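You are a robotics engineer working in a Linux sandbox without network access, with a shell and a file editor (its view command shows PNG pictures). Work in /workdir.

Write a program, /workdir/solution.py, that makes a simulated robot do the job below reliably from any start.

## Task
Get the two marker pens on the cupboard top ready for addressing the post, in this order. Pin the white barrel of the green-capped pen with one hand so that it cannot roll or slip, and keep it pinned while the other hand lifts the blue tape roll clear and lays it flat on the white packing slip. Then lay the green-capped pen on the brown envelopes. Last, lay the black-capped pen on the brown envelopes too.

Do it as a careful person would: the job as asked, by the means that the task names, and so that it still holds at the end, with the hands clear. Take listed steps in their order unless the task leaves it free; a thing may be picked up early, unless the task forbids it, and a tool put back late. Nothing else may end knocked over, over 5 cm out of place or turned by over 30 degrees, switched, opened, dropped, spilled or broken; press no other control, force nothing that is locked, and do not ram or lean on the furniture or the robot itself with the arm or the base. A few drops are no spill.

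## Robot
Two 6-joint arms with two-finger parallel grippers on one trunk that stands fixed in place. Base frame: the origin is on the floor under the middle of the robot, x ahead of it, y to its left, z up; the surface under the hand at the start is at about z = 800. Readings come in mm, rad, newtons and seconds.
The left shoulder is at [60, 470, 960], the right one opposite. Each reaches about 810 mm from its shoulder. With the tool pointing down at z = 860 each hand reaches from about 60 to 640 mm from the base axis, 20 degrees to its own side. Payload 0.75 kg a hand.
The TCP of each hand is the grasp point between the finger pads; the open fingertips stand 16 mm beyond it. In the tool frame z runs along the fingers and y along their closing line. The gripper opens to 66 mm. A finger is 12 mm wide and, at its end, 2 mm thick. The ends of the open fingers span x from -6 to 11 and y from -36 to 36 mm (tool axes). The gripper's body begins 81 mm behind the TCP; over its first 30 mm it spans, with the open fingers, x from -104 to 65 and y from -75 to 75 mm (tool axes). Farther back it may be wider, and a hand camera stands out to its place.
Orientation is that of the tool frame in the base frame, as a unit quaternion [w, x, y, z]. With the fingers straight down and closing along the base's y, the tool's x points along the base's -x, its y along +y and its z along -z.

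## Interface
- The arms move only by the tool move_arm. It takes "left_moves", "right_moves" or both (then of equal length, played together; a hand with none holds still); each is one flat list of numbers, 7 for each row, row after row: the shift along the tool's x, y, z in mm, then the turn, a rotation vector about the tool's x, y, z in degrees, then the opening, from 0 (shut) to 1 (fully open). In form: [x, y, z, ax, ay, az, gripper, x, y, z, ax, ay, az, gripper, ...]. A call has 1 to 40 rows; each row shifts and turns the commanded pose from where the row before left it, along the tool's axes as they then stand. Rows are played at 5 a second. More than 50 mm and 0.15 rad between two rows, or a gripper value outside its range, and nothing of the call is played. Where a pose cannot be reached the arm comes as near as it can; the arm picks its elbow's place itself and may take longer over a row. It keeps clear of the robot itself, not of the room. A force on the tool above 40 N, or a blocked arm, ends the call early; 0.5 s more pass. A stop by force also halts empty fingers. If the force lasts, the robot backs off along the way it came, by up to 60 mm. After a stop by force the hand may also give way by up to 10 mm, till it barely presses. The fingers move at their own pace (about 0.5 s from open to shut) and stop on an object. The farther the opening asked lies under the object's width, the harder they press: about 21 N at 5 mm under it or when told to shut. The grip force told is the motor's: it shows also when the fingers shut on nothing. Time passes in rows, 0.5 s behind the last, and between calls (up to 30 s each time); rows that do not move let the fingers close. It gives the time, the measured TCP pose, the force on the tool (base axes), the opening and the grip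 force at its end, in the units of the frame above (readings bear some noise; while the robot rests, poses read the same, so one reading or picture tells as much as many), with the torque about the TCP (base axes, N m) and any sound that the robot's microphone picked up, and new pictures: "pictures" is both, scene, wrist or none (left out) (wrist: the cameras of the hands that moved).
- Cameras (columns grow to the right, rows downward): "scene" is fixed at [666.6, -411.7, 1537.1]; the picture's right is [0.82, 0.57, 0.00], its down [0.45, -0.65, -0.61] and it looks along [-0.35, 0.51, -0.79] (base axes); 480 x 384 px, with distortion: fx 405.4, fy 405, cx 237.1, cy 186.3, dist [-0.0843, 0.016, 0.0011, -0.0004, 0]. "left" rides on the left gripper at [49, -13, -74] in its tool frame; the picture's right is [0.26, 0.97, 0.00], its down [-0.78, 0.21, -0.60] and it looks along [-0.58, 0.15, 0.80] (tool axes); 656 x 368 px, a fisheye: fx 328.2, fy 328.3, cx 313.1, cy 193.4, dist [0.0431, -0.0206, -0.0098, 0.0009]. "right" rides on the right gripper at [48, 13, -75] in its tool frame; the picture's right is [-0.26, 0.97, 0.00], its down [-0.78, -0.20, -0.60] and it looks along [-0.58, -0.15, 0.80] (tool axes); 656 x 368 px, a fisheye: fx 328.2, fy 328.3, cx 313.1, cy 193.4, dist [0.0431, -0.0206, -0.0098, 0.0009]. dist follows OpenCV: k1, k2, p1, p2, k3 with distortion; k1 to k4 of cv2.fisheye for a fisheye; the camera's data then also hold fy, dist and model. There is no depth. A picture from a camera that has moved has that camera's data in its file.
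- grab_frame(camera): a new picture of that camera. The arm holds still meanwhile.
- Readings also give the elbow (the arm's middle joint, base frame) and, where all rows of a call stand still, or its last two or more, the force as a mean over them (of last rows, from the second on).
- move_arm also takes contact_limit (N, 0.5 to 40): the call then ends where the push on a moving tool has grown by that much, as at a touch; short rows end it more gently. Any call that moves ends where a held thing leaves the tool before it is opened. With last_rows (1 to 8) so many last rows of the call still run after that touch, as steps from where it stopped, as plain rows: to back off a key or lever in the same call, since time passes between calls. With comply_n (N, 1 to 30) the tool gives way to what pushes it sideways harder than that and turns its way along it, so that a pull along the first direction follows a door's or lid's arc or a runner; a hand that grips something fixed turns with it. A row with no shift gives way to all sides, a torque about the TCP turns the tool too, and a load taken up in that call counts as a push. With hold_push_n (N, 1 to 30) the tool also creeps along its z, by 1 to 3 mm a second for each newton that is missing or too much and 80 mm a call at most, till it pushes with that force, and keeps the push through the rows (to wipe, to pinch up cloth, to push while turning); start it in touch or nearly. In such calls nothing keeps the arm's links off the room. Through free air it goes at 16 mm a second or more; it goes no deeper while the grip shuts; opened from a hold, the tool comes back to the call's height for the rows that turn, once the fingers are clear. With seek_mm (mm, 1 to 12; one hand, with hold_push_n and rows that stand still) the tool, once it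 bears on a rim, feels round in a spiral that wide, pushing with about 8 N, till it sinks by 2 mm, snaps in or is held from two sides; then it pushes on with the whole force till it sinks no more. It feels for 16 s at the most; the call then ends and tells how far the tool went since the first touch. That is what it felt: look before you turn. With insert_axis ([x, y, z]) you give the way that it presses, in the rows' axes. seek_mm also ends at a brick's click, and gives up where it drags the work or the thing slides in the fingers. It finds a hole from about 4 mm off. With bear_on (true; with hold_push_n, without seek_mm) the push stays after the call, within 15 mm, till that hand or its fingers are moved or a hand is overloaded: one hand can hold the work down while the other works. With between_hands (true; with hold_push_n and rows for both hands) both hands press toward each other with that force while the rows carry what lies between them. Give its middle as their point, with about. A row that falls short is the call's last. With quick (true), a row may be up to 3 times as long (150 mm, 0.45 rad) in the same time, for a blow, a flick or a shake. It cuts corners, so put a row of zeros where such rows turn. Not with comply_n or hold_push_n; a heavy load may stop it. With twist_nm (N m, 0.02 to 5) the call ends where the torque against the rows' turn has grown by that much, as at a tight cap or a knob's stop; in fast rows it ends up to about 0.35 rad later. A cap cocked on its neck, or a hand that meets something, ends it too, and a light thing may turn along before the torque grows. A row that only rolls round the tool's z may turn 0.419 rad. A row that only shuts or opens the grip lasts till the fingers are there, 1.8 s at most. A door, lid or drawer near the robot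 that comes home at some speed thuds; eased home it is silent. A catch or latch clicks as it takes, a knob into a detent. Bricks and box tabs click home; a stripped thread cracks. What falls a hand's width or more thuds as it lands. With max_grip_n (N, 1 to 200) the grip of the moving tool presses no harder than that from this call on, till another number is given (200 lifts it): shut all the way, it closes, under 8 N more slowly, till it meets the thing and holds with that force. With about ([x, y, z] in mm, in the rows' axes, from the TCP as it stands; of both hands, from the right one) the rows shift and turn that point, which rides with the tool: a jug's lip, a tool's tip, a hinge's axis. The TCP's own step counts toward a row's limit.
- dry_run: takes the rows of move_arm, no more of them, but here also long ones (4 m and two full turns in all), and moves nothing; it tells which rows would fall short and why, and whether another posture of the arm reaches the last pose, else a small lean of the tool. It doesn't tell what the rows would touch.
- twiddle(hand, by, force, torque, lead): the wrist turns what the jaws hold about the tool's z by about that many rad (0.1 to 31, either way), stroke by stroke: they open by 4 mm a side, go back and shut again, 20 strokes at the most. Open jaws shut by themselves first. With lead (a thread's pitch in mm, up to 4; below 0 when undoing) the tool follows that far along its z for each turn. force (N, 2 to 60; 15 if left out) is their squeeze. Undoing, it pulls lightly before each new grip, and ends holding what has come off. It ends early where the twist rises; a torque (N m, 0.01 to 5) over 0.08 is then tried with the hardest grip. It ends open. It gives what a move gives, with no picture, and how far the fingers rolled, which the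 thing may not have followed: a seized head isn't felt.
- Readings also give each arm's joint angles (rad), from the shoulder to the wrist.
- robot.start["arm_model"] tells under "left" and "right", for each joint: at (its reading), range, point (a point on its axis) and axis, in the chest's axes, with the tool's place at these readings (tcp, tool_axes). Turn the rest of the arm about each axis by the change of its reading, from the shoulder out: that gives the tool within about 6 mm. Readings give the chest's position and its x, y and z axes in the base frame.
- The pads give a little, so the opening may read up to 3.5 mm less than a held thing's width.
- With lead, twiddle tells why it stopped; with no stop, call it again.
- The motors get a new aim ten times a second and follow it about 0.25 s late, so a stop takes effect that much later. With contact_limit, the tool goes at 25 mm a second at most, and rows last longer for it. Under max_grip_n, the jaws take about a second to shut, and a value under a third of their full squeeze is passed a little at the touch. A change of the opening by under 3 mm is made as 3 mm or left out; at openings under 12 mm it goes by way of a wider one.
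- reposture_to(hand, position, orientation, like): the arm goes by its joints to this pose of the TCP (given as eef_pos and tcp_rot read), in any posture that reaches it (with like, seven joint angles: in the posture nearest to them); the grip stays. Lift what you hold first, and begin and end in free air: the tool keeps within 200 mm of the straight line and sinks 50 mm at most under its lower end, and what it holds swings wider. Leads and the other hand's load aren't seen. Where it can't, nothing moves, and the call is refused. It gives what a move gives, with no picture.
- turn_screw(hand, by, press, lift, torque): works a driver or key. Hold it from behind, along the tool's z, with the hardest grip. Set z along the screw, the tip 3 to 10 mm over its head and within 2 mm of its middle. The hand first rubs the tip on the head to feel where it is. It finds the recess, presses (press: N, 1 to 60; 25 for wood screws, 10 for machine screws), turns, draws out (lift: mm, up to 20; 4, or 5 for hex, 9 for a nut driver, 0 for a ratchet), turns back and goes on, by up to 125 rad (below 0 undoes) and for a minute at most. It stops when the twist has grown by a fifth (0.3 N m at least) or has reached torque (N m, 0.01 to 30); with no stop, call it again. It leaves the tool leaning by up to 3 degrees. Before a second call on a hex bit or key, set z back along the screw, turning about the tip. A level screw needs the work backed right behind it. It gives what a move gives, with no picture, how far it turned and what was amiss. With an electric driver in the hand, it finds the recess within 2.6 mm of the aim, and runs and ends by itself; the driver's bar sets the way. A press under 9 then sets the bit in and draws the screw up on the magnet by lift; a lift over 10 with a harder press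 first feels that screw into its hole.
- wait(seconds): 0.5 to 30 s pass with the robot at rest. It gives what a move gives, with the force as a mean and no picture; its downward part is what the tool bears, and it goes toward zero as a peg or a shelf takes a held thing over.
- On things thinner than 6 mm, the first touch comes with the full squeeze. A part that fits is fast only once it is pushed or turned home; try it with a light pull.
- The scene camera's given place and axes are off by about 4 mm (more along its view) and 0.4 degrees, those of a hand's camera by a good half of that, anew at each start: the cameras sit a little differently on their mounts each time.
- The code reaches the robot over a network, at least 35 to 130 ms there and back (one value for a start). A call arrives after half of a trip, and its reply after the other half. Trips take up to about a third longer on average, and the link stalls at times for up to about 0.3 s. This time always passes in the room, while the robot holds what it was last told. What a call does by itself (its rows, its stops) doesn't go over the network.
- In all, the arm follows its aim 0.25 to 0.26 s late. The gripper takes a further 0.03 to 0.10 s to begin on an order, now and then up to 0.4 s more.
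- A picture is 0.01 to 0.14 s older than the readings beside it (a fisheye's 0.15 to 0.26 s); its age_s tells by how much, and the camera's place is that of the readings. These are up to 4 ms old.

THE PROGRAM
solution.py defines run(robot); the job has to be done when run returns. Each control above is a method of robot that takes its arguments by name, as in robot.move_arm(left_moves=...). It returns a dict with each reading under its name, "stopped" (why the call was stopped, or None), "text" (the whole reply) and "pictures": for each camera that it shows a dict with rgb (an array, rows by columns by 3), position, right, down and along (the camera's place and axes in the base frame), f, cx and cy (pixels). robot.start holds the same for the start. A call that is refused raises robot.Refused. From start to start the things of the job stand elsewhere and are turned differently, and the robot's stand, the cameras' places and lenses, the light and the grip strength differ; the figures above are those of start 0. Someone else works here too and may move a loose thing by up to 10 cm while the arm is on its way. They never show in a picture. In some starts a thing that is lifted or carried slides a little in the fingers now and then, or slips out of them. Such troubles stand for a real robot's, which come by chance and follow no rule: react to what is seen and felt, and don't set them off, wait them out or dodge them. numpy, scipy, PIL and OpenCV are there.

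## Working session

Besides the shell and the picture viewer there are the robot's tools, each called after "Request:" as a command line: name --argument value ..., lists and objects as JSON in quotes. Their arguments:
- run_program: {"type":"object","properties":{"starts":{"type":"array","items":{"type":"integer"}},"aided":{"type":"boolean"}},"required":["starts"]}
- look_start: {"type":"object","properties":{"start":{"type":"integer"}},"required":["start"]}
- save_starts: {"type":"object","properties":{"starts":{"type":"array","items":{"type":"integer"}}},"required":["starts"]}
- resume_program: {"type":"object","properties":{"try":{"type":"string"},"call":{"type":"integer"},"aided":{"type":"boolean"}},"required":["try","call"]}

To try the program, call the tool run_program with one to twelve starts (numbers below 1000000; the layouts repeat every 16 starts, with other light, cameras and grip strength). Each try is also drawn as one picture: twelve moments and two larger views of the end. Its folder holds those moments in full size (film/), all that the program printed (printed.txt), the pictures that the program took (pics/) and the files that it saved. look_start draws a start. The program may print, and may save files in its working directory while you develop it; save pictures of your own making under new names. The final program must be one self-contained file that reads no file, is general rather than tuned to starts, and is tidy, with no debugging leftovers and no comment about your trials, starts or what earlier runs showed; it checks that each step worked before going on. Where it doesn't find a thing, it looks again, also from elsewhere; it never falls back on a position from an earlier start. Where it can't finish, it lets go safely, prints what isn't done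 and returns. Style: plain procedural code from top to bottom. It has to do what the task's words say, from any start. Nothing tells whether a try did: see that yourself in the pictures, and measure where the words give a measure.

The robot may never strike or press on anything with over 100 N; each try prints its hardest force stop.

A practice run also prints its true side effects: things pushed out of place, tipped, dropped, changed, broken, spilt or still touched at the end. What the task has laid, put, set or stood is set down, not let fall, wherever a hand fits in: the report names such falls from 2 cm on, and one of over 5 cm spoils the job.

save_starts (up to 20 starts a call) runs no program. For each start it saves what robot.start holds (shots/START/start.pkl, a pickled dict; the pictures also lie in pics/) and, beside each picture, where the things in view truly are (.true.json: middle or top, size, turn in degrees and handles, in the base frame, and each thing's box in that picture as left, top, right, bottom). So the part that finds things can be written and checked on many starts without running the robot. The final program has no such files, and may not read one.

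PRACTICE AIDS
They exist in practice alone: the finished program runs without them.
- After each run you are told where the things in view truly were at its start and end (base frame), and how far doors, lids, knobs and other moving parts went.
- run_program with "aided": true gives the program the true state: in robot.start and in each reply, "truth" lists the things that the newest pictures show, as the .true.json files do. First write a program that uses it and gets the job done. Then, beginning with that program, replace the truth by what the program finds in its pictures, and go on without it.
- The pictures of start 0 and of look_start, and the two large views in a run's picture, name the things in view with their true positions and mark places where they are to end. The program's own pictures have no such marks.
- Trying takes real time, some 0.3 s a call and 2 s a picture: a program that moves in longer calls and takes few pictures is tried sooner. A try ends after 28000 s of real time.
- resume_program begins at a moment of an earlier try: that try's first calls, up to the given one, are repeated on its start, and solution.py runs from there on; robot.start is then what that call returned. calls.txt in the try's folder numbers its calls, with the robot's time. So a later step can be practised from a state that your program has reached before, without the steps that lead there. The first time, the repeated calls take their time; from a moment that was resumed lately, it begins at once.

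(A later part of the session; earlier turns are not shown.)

View /workdir/runs/008_start5/film.png

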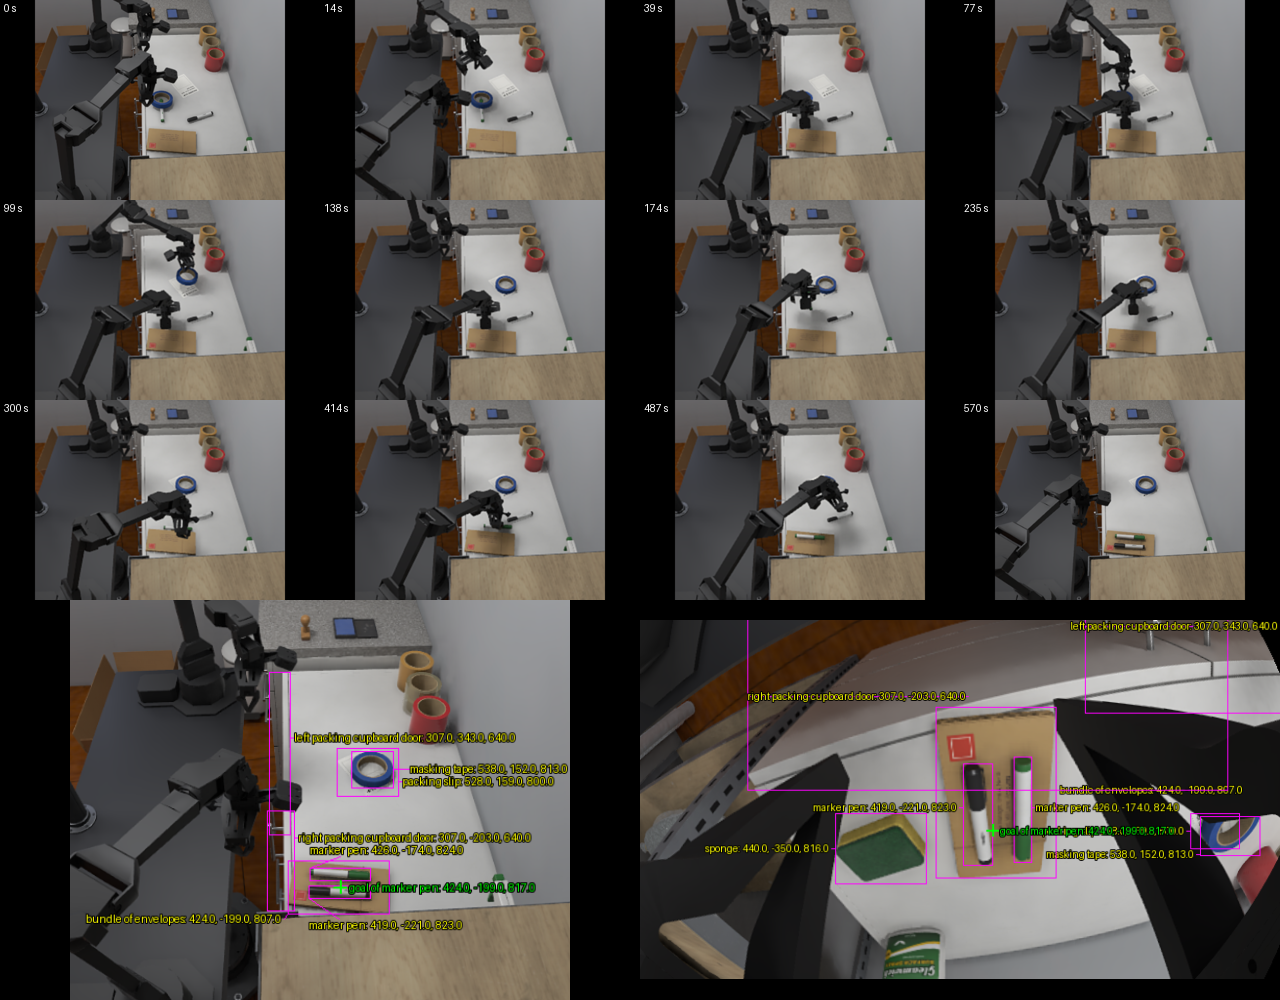

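```bash
cd /workdir/runs/008_start5 && ls && cat trace.txt | cut -c1-190
```

```text
calls.txt
film
film.png
pics
printed.txt
solution.py
trace.txt
survey  {
 find tape {
  travel left [230, 200, 1020] R -> None @[232.9, 199.0, 1017.6] [180, 0, 0] F[8, -11, 4] w66.1 t2 #1
  travel right [230, -200, 1020] R -> None @[233.3, -199.1, 1016.2] [180, 0, 1] F[8, 13, 4] w66.1 t3 #2
  snap scene -> pic  #3
  search pic tape None 220.0 (5.0) -> <[402, 50, 818] y0 s0.79> 
 } find -> None 
 find envelopes {
  snap scene -> pic  #4
  search pic envelopes None 220.0 (0.0) -> <[432, -188, 807] y172 s0.87> 
 } find -> None 
 find slip {
  snap scene -> pic  #5
  search pic slip None 220.0 (0.0) -> <[528, 160, 800] y208 s0.73> 
 } find -> None 
 find black {
  snap scene -> pic  #6
  search pic black None 220.0 (0.0) -> <[584, -60, 809] y196 s0.81> 
 } find -> None 
 find green [402, 50, 818] 130.0 {
  snap scene -> pic  #7
  search pic green [402, 50, 818] 130.0 (0.0) -> <[400, -6, 809] y88 s0.61> 
  travel left [347, 77, 993] R -> None @[346.5, 76.8, 993.6] [129, 0, 0] F[-11, 12, -3] w66.1 t12 #10
  snap left -> pic  #11
  search pic green [402, 50, 818] 130.0 (-8.0,4.0,16.0) -> <[406, -26, 813] y88 s0.86> 
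  fit pic green <[406, -26, 813] y88 s0.86> -> <[406, -23, 809] y89 a0.85> 
 } find -> None 
} survey -> None 
pin_green_pen  {
 travel left [230, 200, 1020] R -> None @[228.6, 200.8, 1019.9] [180, 0, 0] F[9, -10, 5] w66.1 t17 #14
 take green [right off-36 turn0 pitch15 slant[0, 0] ] gap=4.0 {
  travel right [419, -9, 920] R -> None @[420.0, -10.6, 920.2] [89, 15, 0] F[20, 22, 1] w66.1 t24 #18
  snap right -> pic  #19
  search pic green [406, -23, 809] 170.0 (-8.0,4.0,16.0) -> <[400, -3, 825] y92 s0.81> 
  fit pic green <[400, -3, 825] y92 s0.81> -> <[400, 0, 823] y91 a0.86> 
  creep right [401, -41, 849] R -> True @[401.5, -40.8, 848.2] [91, 15, 0] F[-4, -6, 3] w66.1 t33 #26
   snap right -> pic  #27
   search pic green [400, 0, 809] 22.0 [-10, 0, 10] (1.6) -> <[398, -18, 799] y91 s0.48> 
   fit pic green <[398, -18, 799] y91 s0.48> -> <[399, -9, 810] y92 a0.80> 
  confirm right green -> True 
  creep right [400, -50, 837] R -> True @[398.5, -46.4, 837.0] [92, 15, 0] F[4, 6, 4] w45.8 t34 #28
  press_down right 2 -> 817.9 @[400.0, -45.8, 817.9] [92, 15, 0] F[-1, -1, 7] w46.2 t43 #30
  creep right [400, -50, 838] R -> True @[401.1, -50.1, 837.1] [92, 15, 0] F[11, 11, -7] w45.8 t48 #35
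  creep right [400, -50, 822] R -> True @[399.3, -50.2, 819.6] [92, 15, 1] F[-10, -11, 4] w45.8 t53 #40
  grip right 0 -> None @[400.6, -49.4, 819.6] [92, 15, 0] F[-8, -8, 2] w15.7 t54 #41
 } take -> True 
 press_down right 4 bear_on=True -> 819.5 @[402.5, -47.6, 819.5] [92, 16, 0] F[-8, -9, 9] w15.7 t59 #42
} pin_green_pen -> None 
lay_tape  {
 plan_move left tape ((0.0,<[528, 160, 812] y0>),(0.0,<[528, 160, 812] y15>),(0.0,<[528, 160, 812] y30>)) -> (7.4,[left off47 turn-90 pitch0 slant[90, 0] <[528, 160, 812] y105>])  (0s)
 travel left [566, 184, 904] R -> None @[562.4, 184.7, 900.3] [15, -1, 0] F[-24, 13, -4] w66.1 t68 #45
 snap left -> pic  #46
 search pic slip [528, 160, 800] 170.0 (-8.0,4.0,16.0) -> <[538, 148, 792] y204 s0.47> 
 plan_move left tape ((0.0,<[538, 148, 812] y0>),(0.0,<[538, 148, 812] y15>),(0.0,<[538, 148, 812] y30>)) -> (7.6,[left off47 turn-90 pitch0 slant[90, 0] <[538, 148, 812] y105>])  (0s)
 take tape [left off47 turn-90 pitch0 slant[90, 0] <[538, 148, 812] y105>] {
  travel left [444, 63, 922] R -> None @[442.8, 62.2, 922.0] [0, 0, 0] F[-17, 18, -2] w66.1 t73 #49
  snap left -> pic  #50
  search pic tape [402, 50, 818] 170.0 (-8.0,4.0,16.0) -> <[408, 42, 816] y0 s0.92> 
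  fit pic tape <[408, 42, 816] y0 s0.92> -> <[408, 42, 816] y0 a0.91 l10> 
  creep left [405, 90, 847] R -> True @[405.1, 90.2, 847.2] [0, 0, -10] F[-6, 6, 3] w66.1 t81 #57
   snap left -> pic  #58
   search pic tape [408, 42, 816] 22.0 [-7, 3, 13] (0.0) -> <[406, 46, 826] y0 s0.69> 
   fit pic tape <[406, 46, 826] y0 s0.69> -> <[402, 43, 822] y0 a0.93 l12> 
  confirm left tape -> True 
  creep left [399, 91, 839] R -> True @[404.3, 88.3, 838.8] [0, 0, -11] F[6, -5, 2] w45.8 t82 #59
  creep left [399, 91, 821] R -> True @[397.9, 91.2, 821.0] [0, 0, -12] F[-12, 12, 3] w45.8 t86 #63
  grip left 0 -> None @[397.8, 91.5, 820.5] [0, 0, -12] F[-11, 10, 1] w17.5 t88 #64
 } take -> True 
 bring tape [left off47 turn-90 pitch0 slant[90, 0] <[538, 148, 812] y105>] slip {
  creep left [398, 92, 866] R -> True @[398.8, 90.8, 866.7] [0, 0, -12] F[9, -9, -6] w17.5 t95 #71
  carry left [523, 193, 866] R -> True @[525.9, 194.0, 884.1] [15, 0, 0] F[-17, 11, -2] w17.5 t100 #75
  look_ahead left slip {
   snap scene -> pic  #76
   search pic slip [538, 148, 800] 130.0 (0.0) -> <[528, 160, 800] y208 s0.63> 
  } look_ahead -> 0.0 
  creep left [523, 193, 836] R -> True @[523.8, 191.0, 836.4] [15, 0, 0] F[4, -3, 3] w17.5 t106 #82
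  press_down left 2 -> 819.3 @[524.1, 190.6, 819.3] [15, 0, -1] F[-8, 2, 6] w17.5 t116 #84
  grip left 39.0 -> None @[522.2, 191.8, 819.6] [15, 0, 0] F[-15, 8, 0] w39.5 t118 #86
  creep left [524, 191, 849] R -> True @[523.2, 190.1, 848.9] [15, 0, -1] F[0, -1, -8] w39.5 t124 #92
 } bring -> True 
 travel left [576, 172, 916] R -> None @[559.8, 181.7, 917.2] [15, 0, -1] F[-26, 14, -4] w66.1 t127 #95
 snap left -> pic  #96
 search pic tape [538, 148, 812] 170.0 (-8.0,4.0,16.0) -> <[542, 146, 804] y0 s0.96> 
 fit pic tape <[542, 146, 804] y0 s0.96> -> <[544, 146, 807] y0 a0.91 l2> 
  search pic slip [538, 148, 800] 22.0 (-8.0,4.0,16.0) [3, 4, 4] -> <[534, 154, 792] y208 s0.22> 
  search pic slip [538, 148, 800] 130.0 (-8.0,4.0,16.0) -> <[534, 154, 792] y208 s0.22> 
 resight pic slip -> True 
 travel left [230, 200, 1020] R -> None @[226.4, 202.3, 1021.4] [180, 0, 0] F[-2, 1, -4] w66.1 t137 #99
} lay_tape -> None 
unpin  {
 grip right 39.0 -> None @[403.8, -46.8, 819.3] [92, 16, 0] F[-2, -2, -1] w38.5 t140 #101
 creep right [404, -46, 849] R -> True @[403.8, -47.3, 847.0] [92, 16, -1] F[0, -1, -9] w38.5 t146 #107
} unpin -> None 
lay_pen green {
 plan_move right green ((4.1,<[436, -158, 823] y156>),(4.1,<[436, -158, 823] y336>),(2.6,<[436, -158, 823] y164>)) -> (1.1,[right off0 turn0 pitch10 slant[0, 0] <[435, -164, 823] y172>])  (0
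 check_envelopes right R {
  travel right [380, -165, 940] R -> None @[380.4, -166.4, 941.1] [172, 10, 0] F[-14, -12, -3] w65.5 t154 #112
  snap right -> pic  #113
  search pic envelopes [432, -188, 807] 170.0 (-8.0,4.0,16.0) -> <[428, -176, 799] y172 s0.80> 
 } check_envelopes -> True 
 plan_move right green ((4.1,<[432, -146, 823] y156>),(4.1,<[432, -146, 823] y336>),(2.6,<[432, -146, 823] y164>)) -> (1.1,[right off0 turn0 pitch10 slant[0, 0] <[431, -152, 823] y172>])  (0
 take green [right off0 turn0 pitch10 slant[0, 0] <[431, -152, 823] y172>] {
  travel right [411, 16, 919] R -> None @[410.5, 17.5, 924.3] [91, 10, -1] F[2, 4, 7] w65.5 t160 #116
  snap right -> pic  #117
  search pic green [399, -9, 809] 170.0 (-8.0,4.0,16.0) -> <[403, 1, 813] y92 s0.92> 
  fit pic green <[403, 1, 813] y92 s0.92> -> <[402, 4, 811] y94 a0.90> 
  creep right [403, 0, 849] R -> True @[402.7, -0.1, 846.7] [94, 10, 0] F[-13, -16, 1] w65.5 t172 #127
   snap right -> pic  #128
   search pic green [402, 4, 809] 22.0 [-10, 0, 10] (1.6) -> <[402, 26, 819] y94 s0.07> 
   fit pic green <[402, 26, 819] y94 s0.07> -> <[403, 32, 810] y92 a-0.73> 
  confirm right green -> False 
 } take -> False 
 plan_move right green ((4.1,<[432, -146, 823] y156>),(4.1,<[432, -146, 823] y336>),(2.6,<[432, -146, 823] y164>)) -> (1.4,[right off0 turn0 pitch10 slant[0, 0] <[431, -152, 823] y172>])  (0
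 check_envelopes right R {
  travel right [376, -153, 940] R -> None @[376.2, -153.1, 940.0] [172, 10, 0] F[-15, -12, -3] w65.5 t181 #134
  snap right -> pic  #135
  search pic envelopes [428, -176, 807] 170.0 (-8.0,4.0,16.0) -> <[424, -176, 799] y172 s0.83> 
 } check_envelopes -> True 
 plan_move right green ((4.1,<[428, -146, 823] y156>),(4.1,<[428, -146, 823] y336>),(2.6,<[428, -146, 823] y164>)) -> (1.3,[right off0 turn0 pitch20 slant[0, 0] <[421, -200, 823] y172>])  (0
 take green [right off0 turn0 pitch20 slant[0, 0] <[421, -200, 823] y172>] {
  travel right [415, 10, 921] R -> None @[414.6, 10.4, 919.8] [94, 20, 0] F[20, 24, 2] w65.5 t189 #139
  snap right -> pic  #140
  search pic green [402, 4, 809] 170.0 (-8.0,4.0,16.0) -> <[438, 66, 813] y96 s0.49> 
  find green [402, 4, 809] {
   travel right [230, -200, 1020] R -> None @[228.6, -201.1, 1020.1] [180, 0, 0] F[8, 12, 4] w65.5 t197 #143
   snap scene -> pic  #144
   search pic green [402, 4, 809] 220.0 (0.0) -> <[444, 64, 809] y88 s0.88> 
  } find -> None 
 } take -> False 
 plan_move right green ((4.1,<[428, -146, 823] y156>),(4.1,<[428, -146, 823] y336>),(2.6,<[428, -146, 823] y164>)) -> (3.7,[right off0 turn180 pitch-30 slant[0, 0] <[427, -152, 823] y352>]) 
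 check_envelopes right R {
  travel right [300, -143, 885] R -> None @[300.0, -142.3, 884.0] [172, -30, 0] F[-4, -7, 4] w65.5 t201 #146
  snap right -> pic  #147
  search pic envelopes [424, -176, 807] 170.0 (-8.0,4.0,16.0) -> <[414, -188, 799] y172 s0.69> 
 } check_envelopes -> True 
 plan_move right green ((4.1,<[418, -158, 823] y156>),(4.1,<[418, -158, 823] y336>),(2.6,<[418, -158, 823] y164>)) -> (3.1,[right off0 turn0 pitch29 slant[0, 0] <[411, -212, 823] y172>])  (0
 take green [right off0 turn0 pitch29 slant[0, 0] <[411, -212, 823] y172>] {
  travel right [457, 51, 921] R -> None @[455.3, 50.6, 919.6] [88, 28, 0] F[-17, -17, -1] w65.5 t209 #150
  snap right -> pic  #151
  search pic green [444, 64, 809] 170.0 (-8.0,4.0,16.0) -> <[448, 68, 825] y92 s0.91> 
  fit pic green <[448, 68, 825] y92 s0.91> -> <[447, 68, 815] y92 a0.86> 
  creep right [447, 60, 848] R -> True @[447.1, 59.5, 843.5] [92, 29, 0] F[7, 6, 4] w65.5 t216 #156
   snap right -> pic  #157
   search pic green [447, 68, 809] 22.0 [-10, 0, 10] (1.6) -> <[447, 60, 819] y92 s0.82> 
   fit pic green <[447, 60, 819] y92 s0.82> -> <[448, 64, 817] y91 a0.88> 
  confirm right green -> True 
  creep right [448, 56, 836] R -> True @[447.0, 55.5, 831.1] [91, 29, 0] F[10, 12, 1] w45.5 t218 #159
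  press_down right 2 -> 818.8 @[449.2, 57.0, 818.8] [91, 30, 0] F[-4, -5, 8] w45.8 t227 #161
  creep right [448, 56, 837] R -> True @[446.8, 55.9, 833.6] [91, 29, 0] F[11, 12, -6] w45.5 t233 #167
  creep right [448, 56, 821] R -> True @[448.1, 56.5, 822.1] [91, 29, 0] F[-18, -20, 2] w45.5 t238 #172
  grip right 0 -> None @[448.5, 56.4, 822.2] [92, 29, 0] F[-4, -4, 4] w15.7 t240 #173
 } take -> True 
 bring green [right off0 turn0 pitch29 slant[0, 0] <[411, -212, 823] y172>] envelopes {
  creep right [448, 56, 868] R -> True @[448.7, 56.5, 867.8] [92, 29, 0] F[-2, -2, -8] w15.7 t248 #181
  carry right [418, -213, 868] R -> True @[418.5, -213.6, 876.9] [172, 29, 0] F[21, 13, -4] w15.7 t255 #185
  look_ahead right envelopes {
   snap right -> pic  #186
    search pic envelopes [414, -188, 807] 22.0 (-8.0,4.0,16.0) [3, 3, 3] -> <[420, -168, 799] y168 s0.07> 
    search pic envelopes [414, -188, 807] 130.0 (-8.0,4.0,16.0) -> <[468, -154, 799] y172 s0.22> 
   resight pic envelopes -> True 
  } look_ahead -> 63.8 
  carry right [464, -129, 868] R -> True @[463.6, -128.3, 894.1] [352, 29, 0] F[-10, -14, 0] w15.7 t265 #190
  creep right [464, -129, 846] R -> True @[463.9, -128.8, 846.0] [352, 29, 0] F[0, 2, 5] w15.7 t271 #196
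  press_down right 2 -> 826.2 @[465.6, -128.4, 826.2] [352, 29, 0] F[-4, -3, 8] w15.7 t280 #198
  grip right 39.0 -> None @[465.6, -128.3, 826.5] [353, 29, 0] F[0, 0, 1] w38.5 t284 #200
  creep right [466, -128, 856] R -> True @[466.0, -127.0, 854.3] [353, 29, 1] F[6, 7, -7] w38.5 t289 #205
 } bring -> True 
 check_envelopes right R green {
  travel right [473, -172, 950] R -> None @[471.9, -171.7, 950.8] [352, 29, 1] F[14, 15, -1] w65.5 t292 #208
  snap right -> pic  #209
  search pic envelopes [468, -154, 807] 170.0 (-8.0,4.0,16.0) -> <[428, -196, 811] y172 s0.78> 
  search pic green [471, -130, 823] 120.0 (-8.0,4.0,16.0) -> <[463, -126, 813] y352 s0.88> 
  fit pic green <[463, -126, 813] y352 s0.88> -> <[465, -126, 813] y354 a0.83> 
 } check_envelopes -> True 
 rests_on_envelopes green -> False 
 plan_move right green ((4.1,<[432, -166, 823] y156>),(4.1,<[432, -166, 823] y336>),(2.6,<[432, -166, 823] y164>)) -> (7.2,[right off0 turn0 pitch10 slant[0, 0] <[431, -172, 823] y352>])  (1
 plan_move left green ((0.1,<[399, -79, 809] y0>),(0.1,<[399, -79, 809] y160>),(0.1,<[399, -79, 809] y180>)) -> (13.1,[left off-30 turn0 pitch36 slant[-10, -12] <[399, -79, 809] y340>])  (1s
 plan_move right green ((0.1,<[399, -79, 809] y0>),(0.1,<[399, -79, 809] y160>),(0.1,<[399, -79, 809] y180>)) -> (7.3,[right off0 turn0 pitch10 slant[0, 0] <[399, -79, 809] y0>])  (2s)
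 plan_move ns right green ((4.1,<[432, -166, 823] y156>),(4.1,<[432, -166, 823] y336>),(2.6,<[432, -166, 823] y164>)) -> (0.2,[right off0 turn0 pitch10 slant[0, 0] <[431, -172, 823] y352>]) 
 check_envelopes right R {
  travel right [480, -219, 940] R -> None @[481.4, -220.0, 939.9] [352, 10, 0] F[-15, -11, -4] w65.5 t301 #211
  snap right -> pic  #212
  search pic envelopes [428, -196, 807] 170.0 (-8.0,4.0,16.0) -> <[430, -190, 811] y172 s0.82> 
 } check_envelopes -> True 
 plan_move right green ((4.1,<[434, -160, 823] y156>),(4.1,<[434, -160, 823] y336>),(2.6,<[434, -160, 823] y164>)) -> (7.7,[right off0 turn0 pitch10 slant[0, -6] <[433, -166, 823] y352>])  (
 take green [right off0 turn0 pitch10 slant[0, -6] <[433, -166, 823] y352>] {
  travel right [489, -130, 920] R -> None @[488.4, -131.5, 919.6] [354, 10, -6] F[-18, -17, -3] w65.5 t305 #213
  snap right -> pic  #214
  search pic green [465, -126, 809] 170.0 (-8.0,4.0,16.0) -> <[471, -122, 825] y356 s0.93> 
  fit pic green <[471, -122, 825] y356 s0.93> -> <[470, -120, 815] y355 a0.84> 
  creep right [466, -119, 850] R -> True @[465.2, -119.3, 850.3] [355, 10, -6] F[-1, -2, 5] w65.5 t311 #218
   snap right -> pic  #219
   search pic green [470, -120, 809] 22.0 [-10, 0, 10] (6.2) -> <[470, -124, 819] y355 s0.65> 
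   fit pic green <[470, -124, 819] y355 s0.65> -> <[474, -125, 817] y354 a0.89> 
  confirm right green -> True 
  creep right [469, -124, 838] R -> True @[469.8, -123.6, 835.6] [354, 10, -6] F[4, 5, 4] w45.5 t314 #222
  press_down right 2 -> 825.6 @[470.5, -123.3, 825.6] [354, 10, -6] F[3, 3, 7] w45.5 t323 #224
  creep right [469, -124, 844] R -> True @[470.0, -123.0, 841.6] [354, 10, -6] F[5, 5, -7] w45.5 t328 #229
  creep right [469, -124, 828] R -> True @[469.5, -122.9, 828.1] [354, 10, -6] F[-7, -7, 3] w45.5 t333 #235
  grip right 0 -> None @[470.9, -121.7, 831.6] [354, 10, -5] F[-12, -12, 5] w0.0 t335 #236
  grip right 39.0 -> None @[470.4, -123.7, 831.9] [354, 10, -6] F[0, -1, 0] w38.8 t338 #238
  creep right [471, -122, 862] R -> True @[471.3, -121.4, 860.8] [354, 10, -5] F[1, 0, -9] w38.8 t343 #244
 } take -> False 
 plan_move right green ((4.1,<[434, -160, 823] y156>),(4.1,<[434, -160, 823] y336>),(2.6,<[434, -160, 823] y164>)) -> (7.7,[right off0 turn0 pitch10 slant[0, -6] <[433, -166, 823] y352>])  (
 plan_move left green ((0.1,<[399, -79, 809] y0>),(0.1,<[399, -79, 809] y160>),(0.1,<[399, -79, 809] y180>)) -> (13.8,[left off-45 turn0 pitch36 slant[-10, -12] <[434, -79, 809] y340>])  (1s
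 plan_move right green ((0.1,<[399, -79, 809] y0>),(0.1,<[399, -79, 809] y160>),(0.1,<[399, -79, 809] y180>)) -> (7.8,[right off0 turn0 pitch10 slant[0, -6] <[399, -79, 809] y0>])  (2s)
 plan_move ns right green ((4.1,<[434, -160, 823] y156>),(4.1,<[434, -160, 823] y336>),(2.6,<[434, -160, 823] y164>)) -> (0.2,[right off0 turn0 pitch10 slant[0, 0] <[433, -166, 823] y352>]) 
 check_envelopes right R {
  travel right [482, -213, 940] R -> None @[484.6, -209.7, 945.9] [353, 10, 1] F[17, 12, 0] w66.1 t350 #246
  snap right -> pic  #247
  search pic envelopes [430, -190, 807] 170.0 (-8.0,4.0,16.0) -> <[428, -194, 811] y172 s0.87> 
 } check_envelopes -> True 
 plan_move right green ((4.1,<[432, -164, 823] y156>),(4.1,<[432, -164, 823] y336>),(2.6,<[432, -164, 823] y164>)) -> (7.2,[right off0 turn0 pitch10 slant[0, 0] <[431, -170, 823] y352>])  (1
 take green [right off0 turn0 pitch10 slant[0, 0] <[431, -170, 823] y352>] {
  travel right [496, -141, 919] R -> None @[496.3, -140.3, 919.9] [354, 10, 0] F[-17, -15, -4] w66.1 t355 #249
  snap right -> pic  #250
  search pic green [474, -125, 809] 170.0 (-8.0,4.0,16.0) -> <[472, -127, 825] y356 s0.91> 
  fit pic green <[472, -127, 825] y356 s0.91> -> <[471, -125, 816] y354 a0.85> 
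  creep right [466, -124, 849] R -> True @[465.5, -124.3, 849.5] [354, 10, 0] F[0, 0, 6] w66.1 t361 #254
   snap right -> pic  #255
   search pic green [471, -125, 809] 22.0 [-10, 0, 10] (6.2) -> <[469, -129, 819] y354 s0.68> 
   fit pic green <[469, -129, 819] y354 s0.68> -> <[474, -129, 818] y354 a0.88> 
  confirm right green -> True 
  creep right [470, -128, 837] R -> True @[470.8, -128.3, 837.6] [354, 10, 0] F[0, 1, 6] w45.8 t363 #257
  press_down right 2 -> 828.7 @[471.5, -128.0, 828.7] [354, 10, 0] F[4, 4, 8] w45.8 t373 #259
  creep right [470, -128, 847] R -> True @[469.9, -128.1, 845.9] [354, 10, 0] F[6, 7, -6] w45.8 t377 #264
  creep right [470, -128, 831] R -> True @[469.7, -127.5, 830.7] [354, 10, 0] F[2, 3, 5] w45.8 t383 #270
  grip right 0 -> None @[470.2, -126.2, 832.4] [354, 11, 0] F[0, 0, 8] w0.0 t385 #271
  grip right 39.0 -> None @[470.0, -128.0, 832.6] [354, 10, 0] F[-1, 0, 0] w38.8 t388 #273
  creep right [470, -126, 862] R -> True @[468.9, -127.0, 861.1] [354, 10, 0] F[0, 0, -9] w38.8 t394 #279
 } take -> False 
 plan_move right green ((4.1,<[432, -164, 823] y156>),(4.1,<[432, -164, 823] y336>),(2.6,<[432, -164, 823] y164>)) -> (7.7,[right off0 turn0 pitch10 slant[0, -6] <[431, -170, 823] y352>])  (
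 plan_move left green ((0.1,<[399, -79, 809] y0>),(0.1,<[399, -79, 809] y160>),(0.1,<[399, -79, 809] y180>)) -> (13.8,[left off-45 turn0 pitch36 slant[-10, -12] <[434, -79, 809] y340>])  (1s
 plan_move right green ((0.1,<[399, -79, 809] y0>),(0.1,<[399, -79, 809] y160>),(0.1,<[399, -79, 809] y180>)) -> (7.9,[right off0 turn0 pitch10 slant[0, -6] <[399, -79, 809] y0>])  (2s)
 plan_move ns right green ((4.1,<[432, -164, 823] y156>),(4.1,<[432, -164, 823] y336>),(2.6,<[432, -164, 823] y164>)) -> (0.2,[right off0 turn0 pitch10 slant[0, 0] <[431, -170, 823] y352>]) 
 check_envelopes right R {
  travel right [480, -217, 940] R -> None @[482.5, -214.5, 944.3] [352, 10, 1] F[16, 12, -1] w66.1 t401 #281
  snap right -> pic  #282
  search pic envelopes [428, -194, 807] 170.0 (-8.0,4.0,16.0) -> <[426, -196, 811] y172 s0.91> 
 } check_envelopes -> True 
 plan_move right green ((4.1,<[430, -166, 823] y156>),(4.1,<[430, -166, 823] y336>),(2.6,<[430, -166, 823] y164>)) -> (7.6,[right off0 turn0 pitch10 slant[0, 0] <[429, -172, 823] y352>])  (2
 take green [right off0 turn0 pitch10 slant[0, 0] <[429, -172, 823] y352>] {
  travel right [496, -144, 919] R -> None @[496.2, -143.4, 920.4] [354, 10, 0] F[-18, -14, -4] w66.1 t406 #284
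  snap right -> pic  #285
  search pic green [474, -129, 809] 170.0 (-8.0,4.0,16.0) -> <[470, -115, 825] y356 s0.92> 
  fit pic green <[470, -115, 825] y356 s0.92> -> <[470, -112, 815] y355 a0.85> 
  creep right [465, -112, 849] R -> True @[464.8, -110.7, 849.0] [355, 10, 0] F[4, 2, 4] w66.1 t412 #289
   snap right -> pic  #290
   search pic green [470, -112, 809] 22.0 [-10, 0, 10] (6.2) -> <[470, -114, 819] y355 s0.65> 
   fit pic green <[470, -114, 819] y355 s0.65> -> <[475, -115, 817] y355 a0.88> 
  confirm right green -> True 
  creep right [471, -114, 837] R -> True @[470.8, -115.4, 835.4] [354, 10, 0] F[-14, -13, 2] w45.8 t414 #292
  press_down right 2 -> 815.8 @[474.3, -112.0, 815.8] [355, 10, 1] F[0, 0, 8] w45.8 t423 #294
  creep right [471, -114, 834] R -> True @[469.8, -113.7, 834.1] [355, 10, 0] F[1, 0, -9] w45.8 t429 #300
  creep right [471, -114, 818] R -> True @[469.7, -116.3, 817.2] [354, 10, 0] F[-14, -14, 2] w45.8 t434 #305
  grip right 0 -> None @[471.1, -115.0, 816.8] [354, 10, 0] F[-5, -7, 3] w15.7 t436 #306
 } take -> True 
 bring green [right off0 turn0 pitch10 slant[0, 0] <[429, -172, 823] y352>] envelopes {
  creep right [471, -115, 863] R -> True @[471.3, -115.0, 859.2] [354, 10, 0] F[0, 0, -10] w15.7 t443 #313
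  carry right [425, -172, 863] R -> True @[425.2, -173.0, 868.9] [352, 10, 0] F[8, 8, -5] w15.7 t447 #317
  look_ahead right envelopes {
   snap right -> pic  #318
    search pic envelopes [426, -196, 807] 22.0 (-8.0,4.0,16.0) [3, 3, 3] -> <[428, -202, 811] y172 s0.18> 
    search pic envelopes [426, -196, 807] 130.0 (-8.0,4.0,16.0) -> <[428, -202, 811] y172 s0.18> 
   resight pic envelopes -> True 
  } look_ahead -> 6.3 
  carry right [427, -178, 863] R -> True @[428.0, -178.0, 869.7] [352, 10, 0] F[10, 10, -4] w15.7 t450 #322
  creep right [427, -178, 847] R -> True @[427.2, -176.5, 845.8] [352, 10, 0] F[-3, -3, 3] w15.7 t456 #328
  press_down right 2 -> 830.8 @[428.0, -176.1, 830.8] [352, 10, 0] F[1, 1, 7] w15.7 t465 #330
  grip right 39.0 -> None @[426.9, -177.6, 830.7] [352, 10, 0] F[0, 2, 1] w38.5 t468 #332
  creep right [428, -176, 861] R -> True @[428.1, -176.1, 859.7] [352, 10, 0] F[0, 0, -9] w38.5 t473 #337
 } bring -> True 
 check_envelopes right R green {
  travel right [479, -225, 940] R -> None @[477.9, -223.8, 940.5] [352, 10, 1] F[0, 0, -8] w65.5 t475 #339
  snap right -> pic  #340
  search pic envelopes [428, -202, 807] 170.0 (-8.0,4.0,16.0) -> <[424, -200, 811] y172 s0.80> 
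  search pic green [431, -178, 823] 120.0 (-8.0,4.0,16.0) -> <[417, -172, 825] y352 s0.81> 
  fit pic green <[417, -172, 825] y352 s0.81> -> <[428, -176, 832] y353 a0.82> 
 } check_envelopes -> True 
 rests_on_envelopes green -> True 
} lay_pen -> None 
lay_pen black {
 plan_move right black ((4.1,<[422, -216, 823] y164>),(4.1,<[422, -216, 823] y344>),(1.9,<[422, -216, 823] y172>)) -> (4.4,[right off55 turn180 pitch29 slant[0, 0] <[421, -224, 823] y172>]) 
 check_envelopes right R {
  travel right [430, -217, 950] R -> None @[433.3, -217.0, 955.5] [352, 29, 0] F[12, 11, -1] w65.5 t479 #341
  snap right -> pic  #342
  search pic envelopes [424, -200, 807] 170.0 (-8.0,4.0,16.0) -> <[420, -204, 811] y172 s0.81> 
  search pic green [428, -176, 823] 120.0 (-8.0,4.0,16.0) -> <[418, -178, 825] y352 s0.89> 
  fit pic green <[418, -178, 825] y352 s0.89> -> <[423, -179, 828] y353 a0.83> 
 } check_envelopes -> True 
 plan_move right black ((4.0,<[418, -220, 823] y164>),(4.0,<[418, -220, 823] y344>),(1.7,<[418, -220, 823] y172>)) -> (4.2,[right off55 turn180 pitch29 slant[0, 0] <[417, -228, 823] y172>]) 
 take black [right off55 turn180 pitch29 slant[0, 0] <[417, -228, 823] y172>] {
  travel right [575, -76, 921] R -> None @[571.1, -70.9, 920.2] [376, 28, 0] F[-20, -18, -2] w65.5 t487 #345
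  snap right -> pic  #346
  search pic black [584, -60, 809] 170.0 (-8.0,4.0,16.0) -> <[594, -60, 813] y200 s0.85> 
  fit pic black <[594, -60, 813] y200 s0.85> -> <[591, -61, 814] y199 a0.78> 
  creep right [531, -81, 848] R -> True @[532.4, -81.0, 848.0] [379, 29, 0] F[-1, 0, 5] w65.5 t497 #354
   snap right -> pic  #355
   search pic black [591, -61, 809] 22.0 [-10, 0, 10] (3.5) -> <[587, -65, 809] y199 s0.58> 
   fit pic black <[587, -65, 809] y199 s0.58> -> <[588, -67, 824] y197 a0.86> 
  confirm right black -> True 
  creep right [528, -86, 836] R -> True @[528.8, -87.2, 836.4] [377, 29, 0] F[4, 3, 5] w45.5 t499 #357
  press_down right 2 -> 814.6 @[529.3, -86.3, 814.6] [378, 30, 0] F[0, 0, 8] w45.1 t508 #359
  creep right [528, -86, 833] R -> True @[527.7, -84.3, 830.4] [377, 29, 0] F[16, 14, -8] w45.5 t514 #364
  creep right [528, -86, 817] R -> True @[527.4, -87.1, 816.5] [377, 28, 0] F[-15, -14, 3] w45.5 t518 #369
  grip right 0 -> None @[528.2, -87.6, 816.3] [377, 29, 0] F[-12, -12, 4] w18.9 t520 #370
 } take -> True 
 bring black [right off55 turn180 pitch29 slant[0, 0] <[417, -228, 823] y172>] envelopes {
  creep right [528, -88, 862] R -> True @[528.5, -88.1, 861.0] [377, 28, -1] F[1, 0, -9] w18.9 t528 #378
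  carry right [354, -219, 862] R -> True @[352.9, -219.5, 873.4] [352, 29, 0] F[7, 10, -8] w18.9 t534 #382
  look_ahead right envelopes {
   snap right -> pic  #383
    search pic envelopes [420, -204, 807] 22.0 (-8.0,4.0,16.0) [3, 3, 3] -> <[420, -202, 799] y172 s0.22> 
    search pic envelopes [420, -204, 807] 130.0 (-8.0,4.0,16.0) -> <[420, -202, 799] y172 s0.22> 
   resight pic envelopes -> True 
  } look_ahead -> 2.0 
  creep right [354, -219, 846] R -> True @[355.1, -217.9, 846.0] [352, 29, 0] F[1, 2, 7] w18.9 t539 #388
  press_down right 2 -> 828.7 @[355.6, -219.0, 828.7] [352, 29, 0] F[1, 1, 9] w18.9 t548 #390
  grip right 39.0 -> None @[353.1, -220.7, 828.2] [352, 28, -1] F[-1, -4, 1] w38.8 t551 #392
  creep right [356, -219, 859] R -> True @[355.5, -219.6, 855.0] [352, 29, 0] F[1, 0, -10] w38.8 t555 #396
 } bring -> True 
 check_envelopes right R black {
  travel right [426, -219, 950] R -> None @[425.9, -218.5, 951.4] [352, 29, 0] F[-10, -10, -3] w65.8 t558 #399
  snap right -> pic  #400
  search pic envelopes [420, -202, 807] 170.0 (-8.0,4.0,16.0) -> <[420, -204, 799] y172 s0.69> 
  search pic green [423, -179, 823] 120.0 (-8.0,4.0,16.0) -> <[419, -179, 825] y352 s0.90> 
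  fit pic green <[419, -179, 825] y352 s0.90> -> <[423, -178, 826] y352 a0.82> 
  search pic black [417, -228, 823] 120.0 (-8.0,4.0,16.0) -> <[419, -226, 825] y176 s0.76> 
  fit pic black <[419, -226, 825] y176 s0.76> -> <[417, -226, 822] y174 a0.64> 
 } check_envelopes -> True 
 rests_on_envelopes black -> True 
} lay_pen -> None 
rests_on_envelopes green -> True 
withdraw  {
 travel right [230, -200, 1020] R -> None @[229.8, -200.9, 1019.7] [180, 0, 0] F[9, 12, 3] w65.8 t570 #403
} withdraw -> None 
```

```bash
cd /workdir/runs/008_start5 && ls pics | head -80 | tr '\n' ' '; head -c 700 pics/$(ls pics | grep json | sed -n 12p); echo; cat ../../dev/m.py; head -5 calls.txt | cut -c1-300
```

```text
000_left.json 000_left.png 000_right.json 000_right.png 000_scene.json 000_scene.png 003_scene.json 003_scene.png 004_scene.json 004_scene.png 005_scene.json 005_scene.png 006_scene.json 006_scene.png 007_scene.json 007_scene.png 011_left.json 011_left.png 021_right.json 021_right.png 031_right.json 031_right.png 055_left.json 055_left.png 060_left.json 060_left.png 069_left.json 069_left.png 091_scene.json 091_scene.png 114_left.json 114_left.png 135_right.json 135_right.png 139_right.json 139_right.png 151_right.json 151_right.png 159_right.json 159_right.png 165_right.json 165_right.png 170_scene.json 170_scene.png 173_right.json 173_right.png 178_right.json 178_right.png 184_right.json 184_right.png 216_right.json 216_right.png 241_right.json 241_right.png 245_right.json 245_right.png 247_right.json 247_right.png 252_right.json 252_right.png 282_right.json 282_right.png 286_right.json 286_right.png 291_right.json 291_right.png 320_right.json 320_right.png 323_right.json 323_right.png 328_right.json 328_right.png 358_right.json 358_right.png 381_right.json 381_right.png 383_right.json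 383_right.png 388_right.json 388_right.png {"position": [606.8, 209.1, 976.0], "right": [0.4961, -0.8683, -0.0005], "down": [-0.6923, -0.3958, 0.6034], "along": [-0.5241, -0.2989, -0.7975], "f": 328.2, "cx": 313.1, "cy": 193.4, "fy": 328.3, "dist": [0.0431, -0.0206, -0.0098, 0.0009], "model": "fisheye", "age_s": 0.25}
import sys
from PIL import Image, ImageDraw
# usage: m.py out cols scale files...
out,cols,sc=sys.argv[1],int(sys.argv[2]),float(sys.argv[3]); fs=sys.argv[4:]
ims=[Image.open(f).convert('RGB') for f in fs]
ims=[i.resize((int(i.width*sc),int(i.height*sc)),Image.BICUBIC) for i in ims]
w=max(i.width for i in ims);h=max(i.height for i in ims)
W=Image.new('RGB',(w*cols,h*((len(ims)+cols-1)//cols)))
for k,(i,f) in enumerate(zip(ims,fs)):
    ImageDraw.Draw(i).text((4,4),'/'.join(f.split('/')[-3:]).replace('pics/','').replace('.png',''),fill=(255,0,255))
    W.paste(i,((k%cols)*w,(k//cols)*h))
W.save(out)
1 1.6 s move_arm
2 3.4 s move_arm
3 3.5 s grab_frame
4 3.6 s grab_frame
5 4.3 s grab_frame
```

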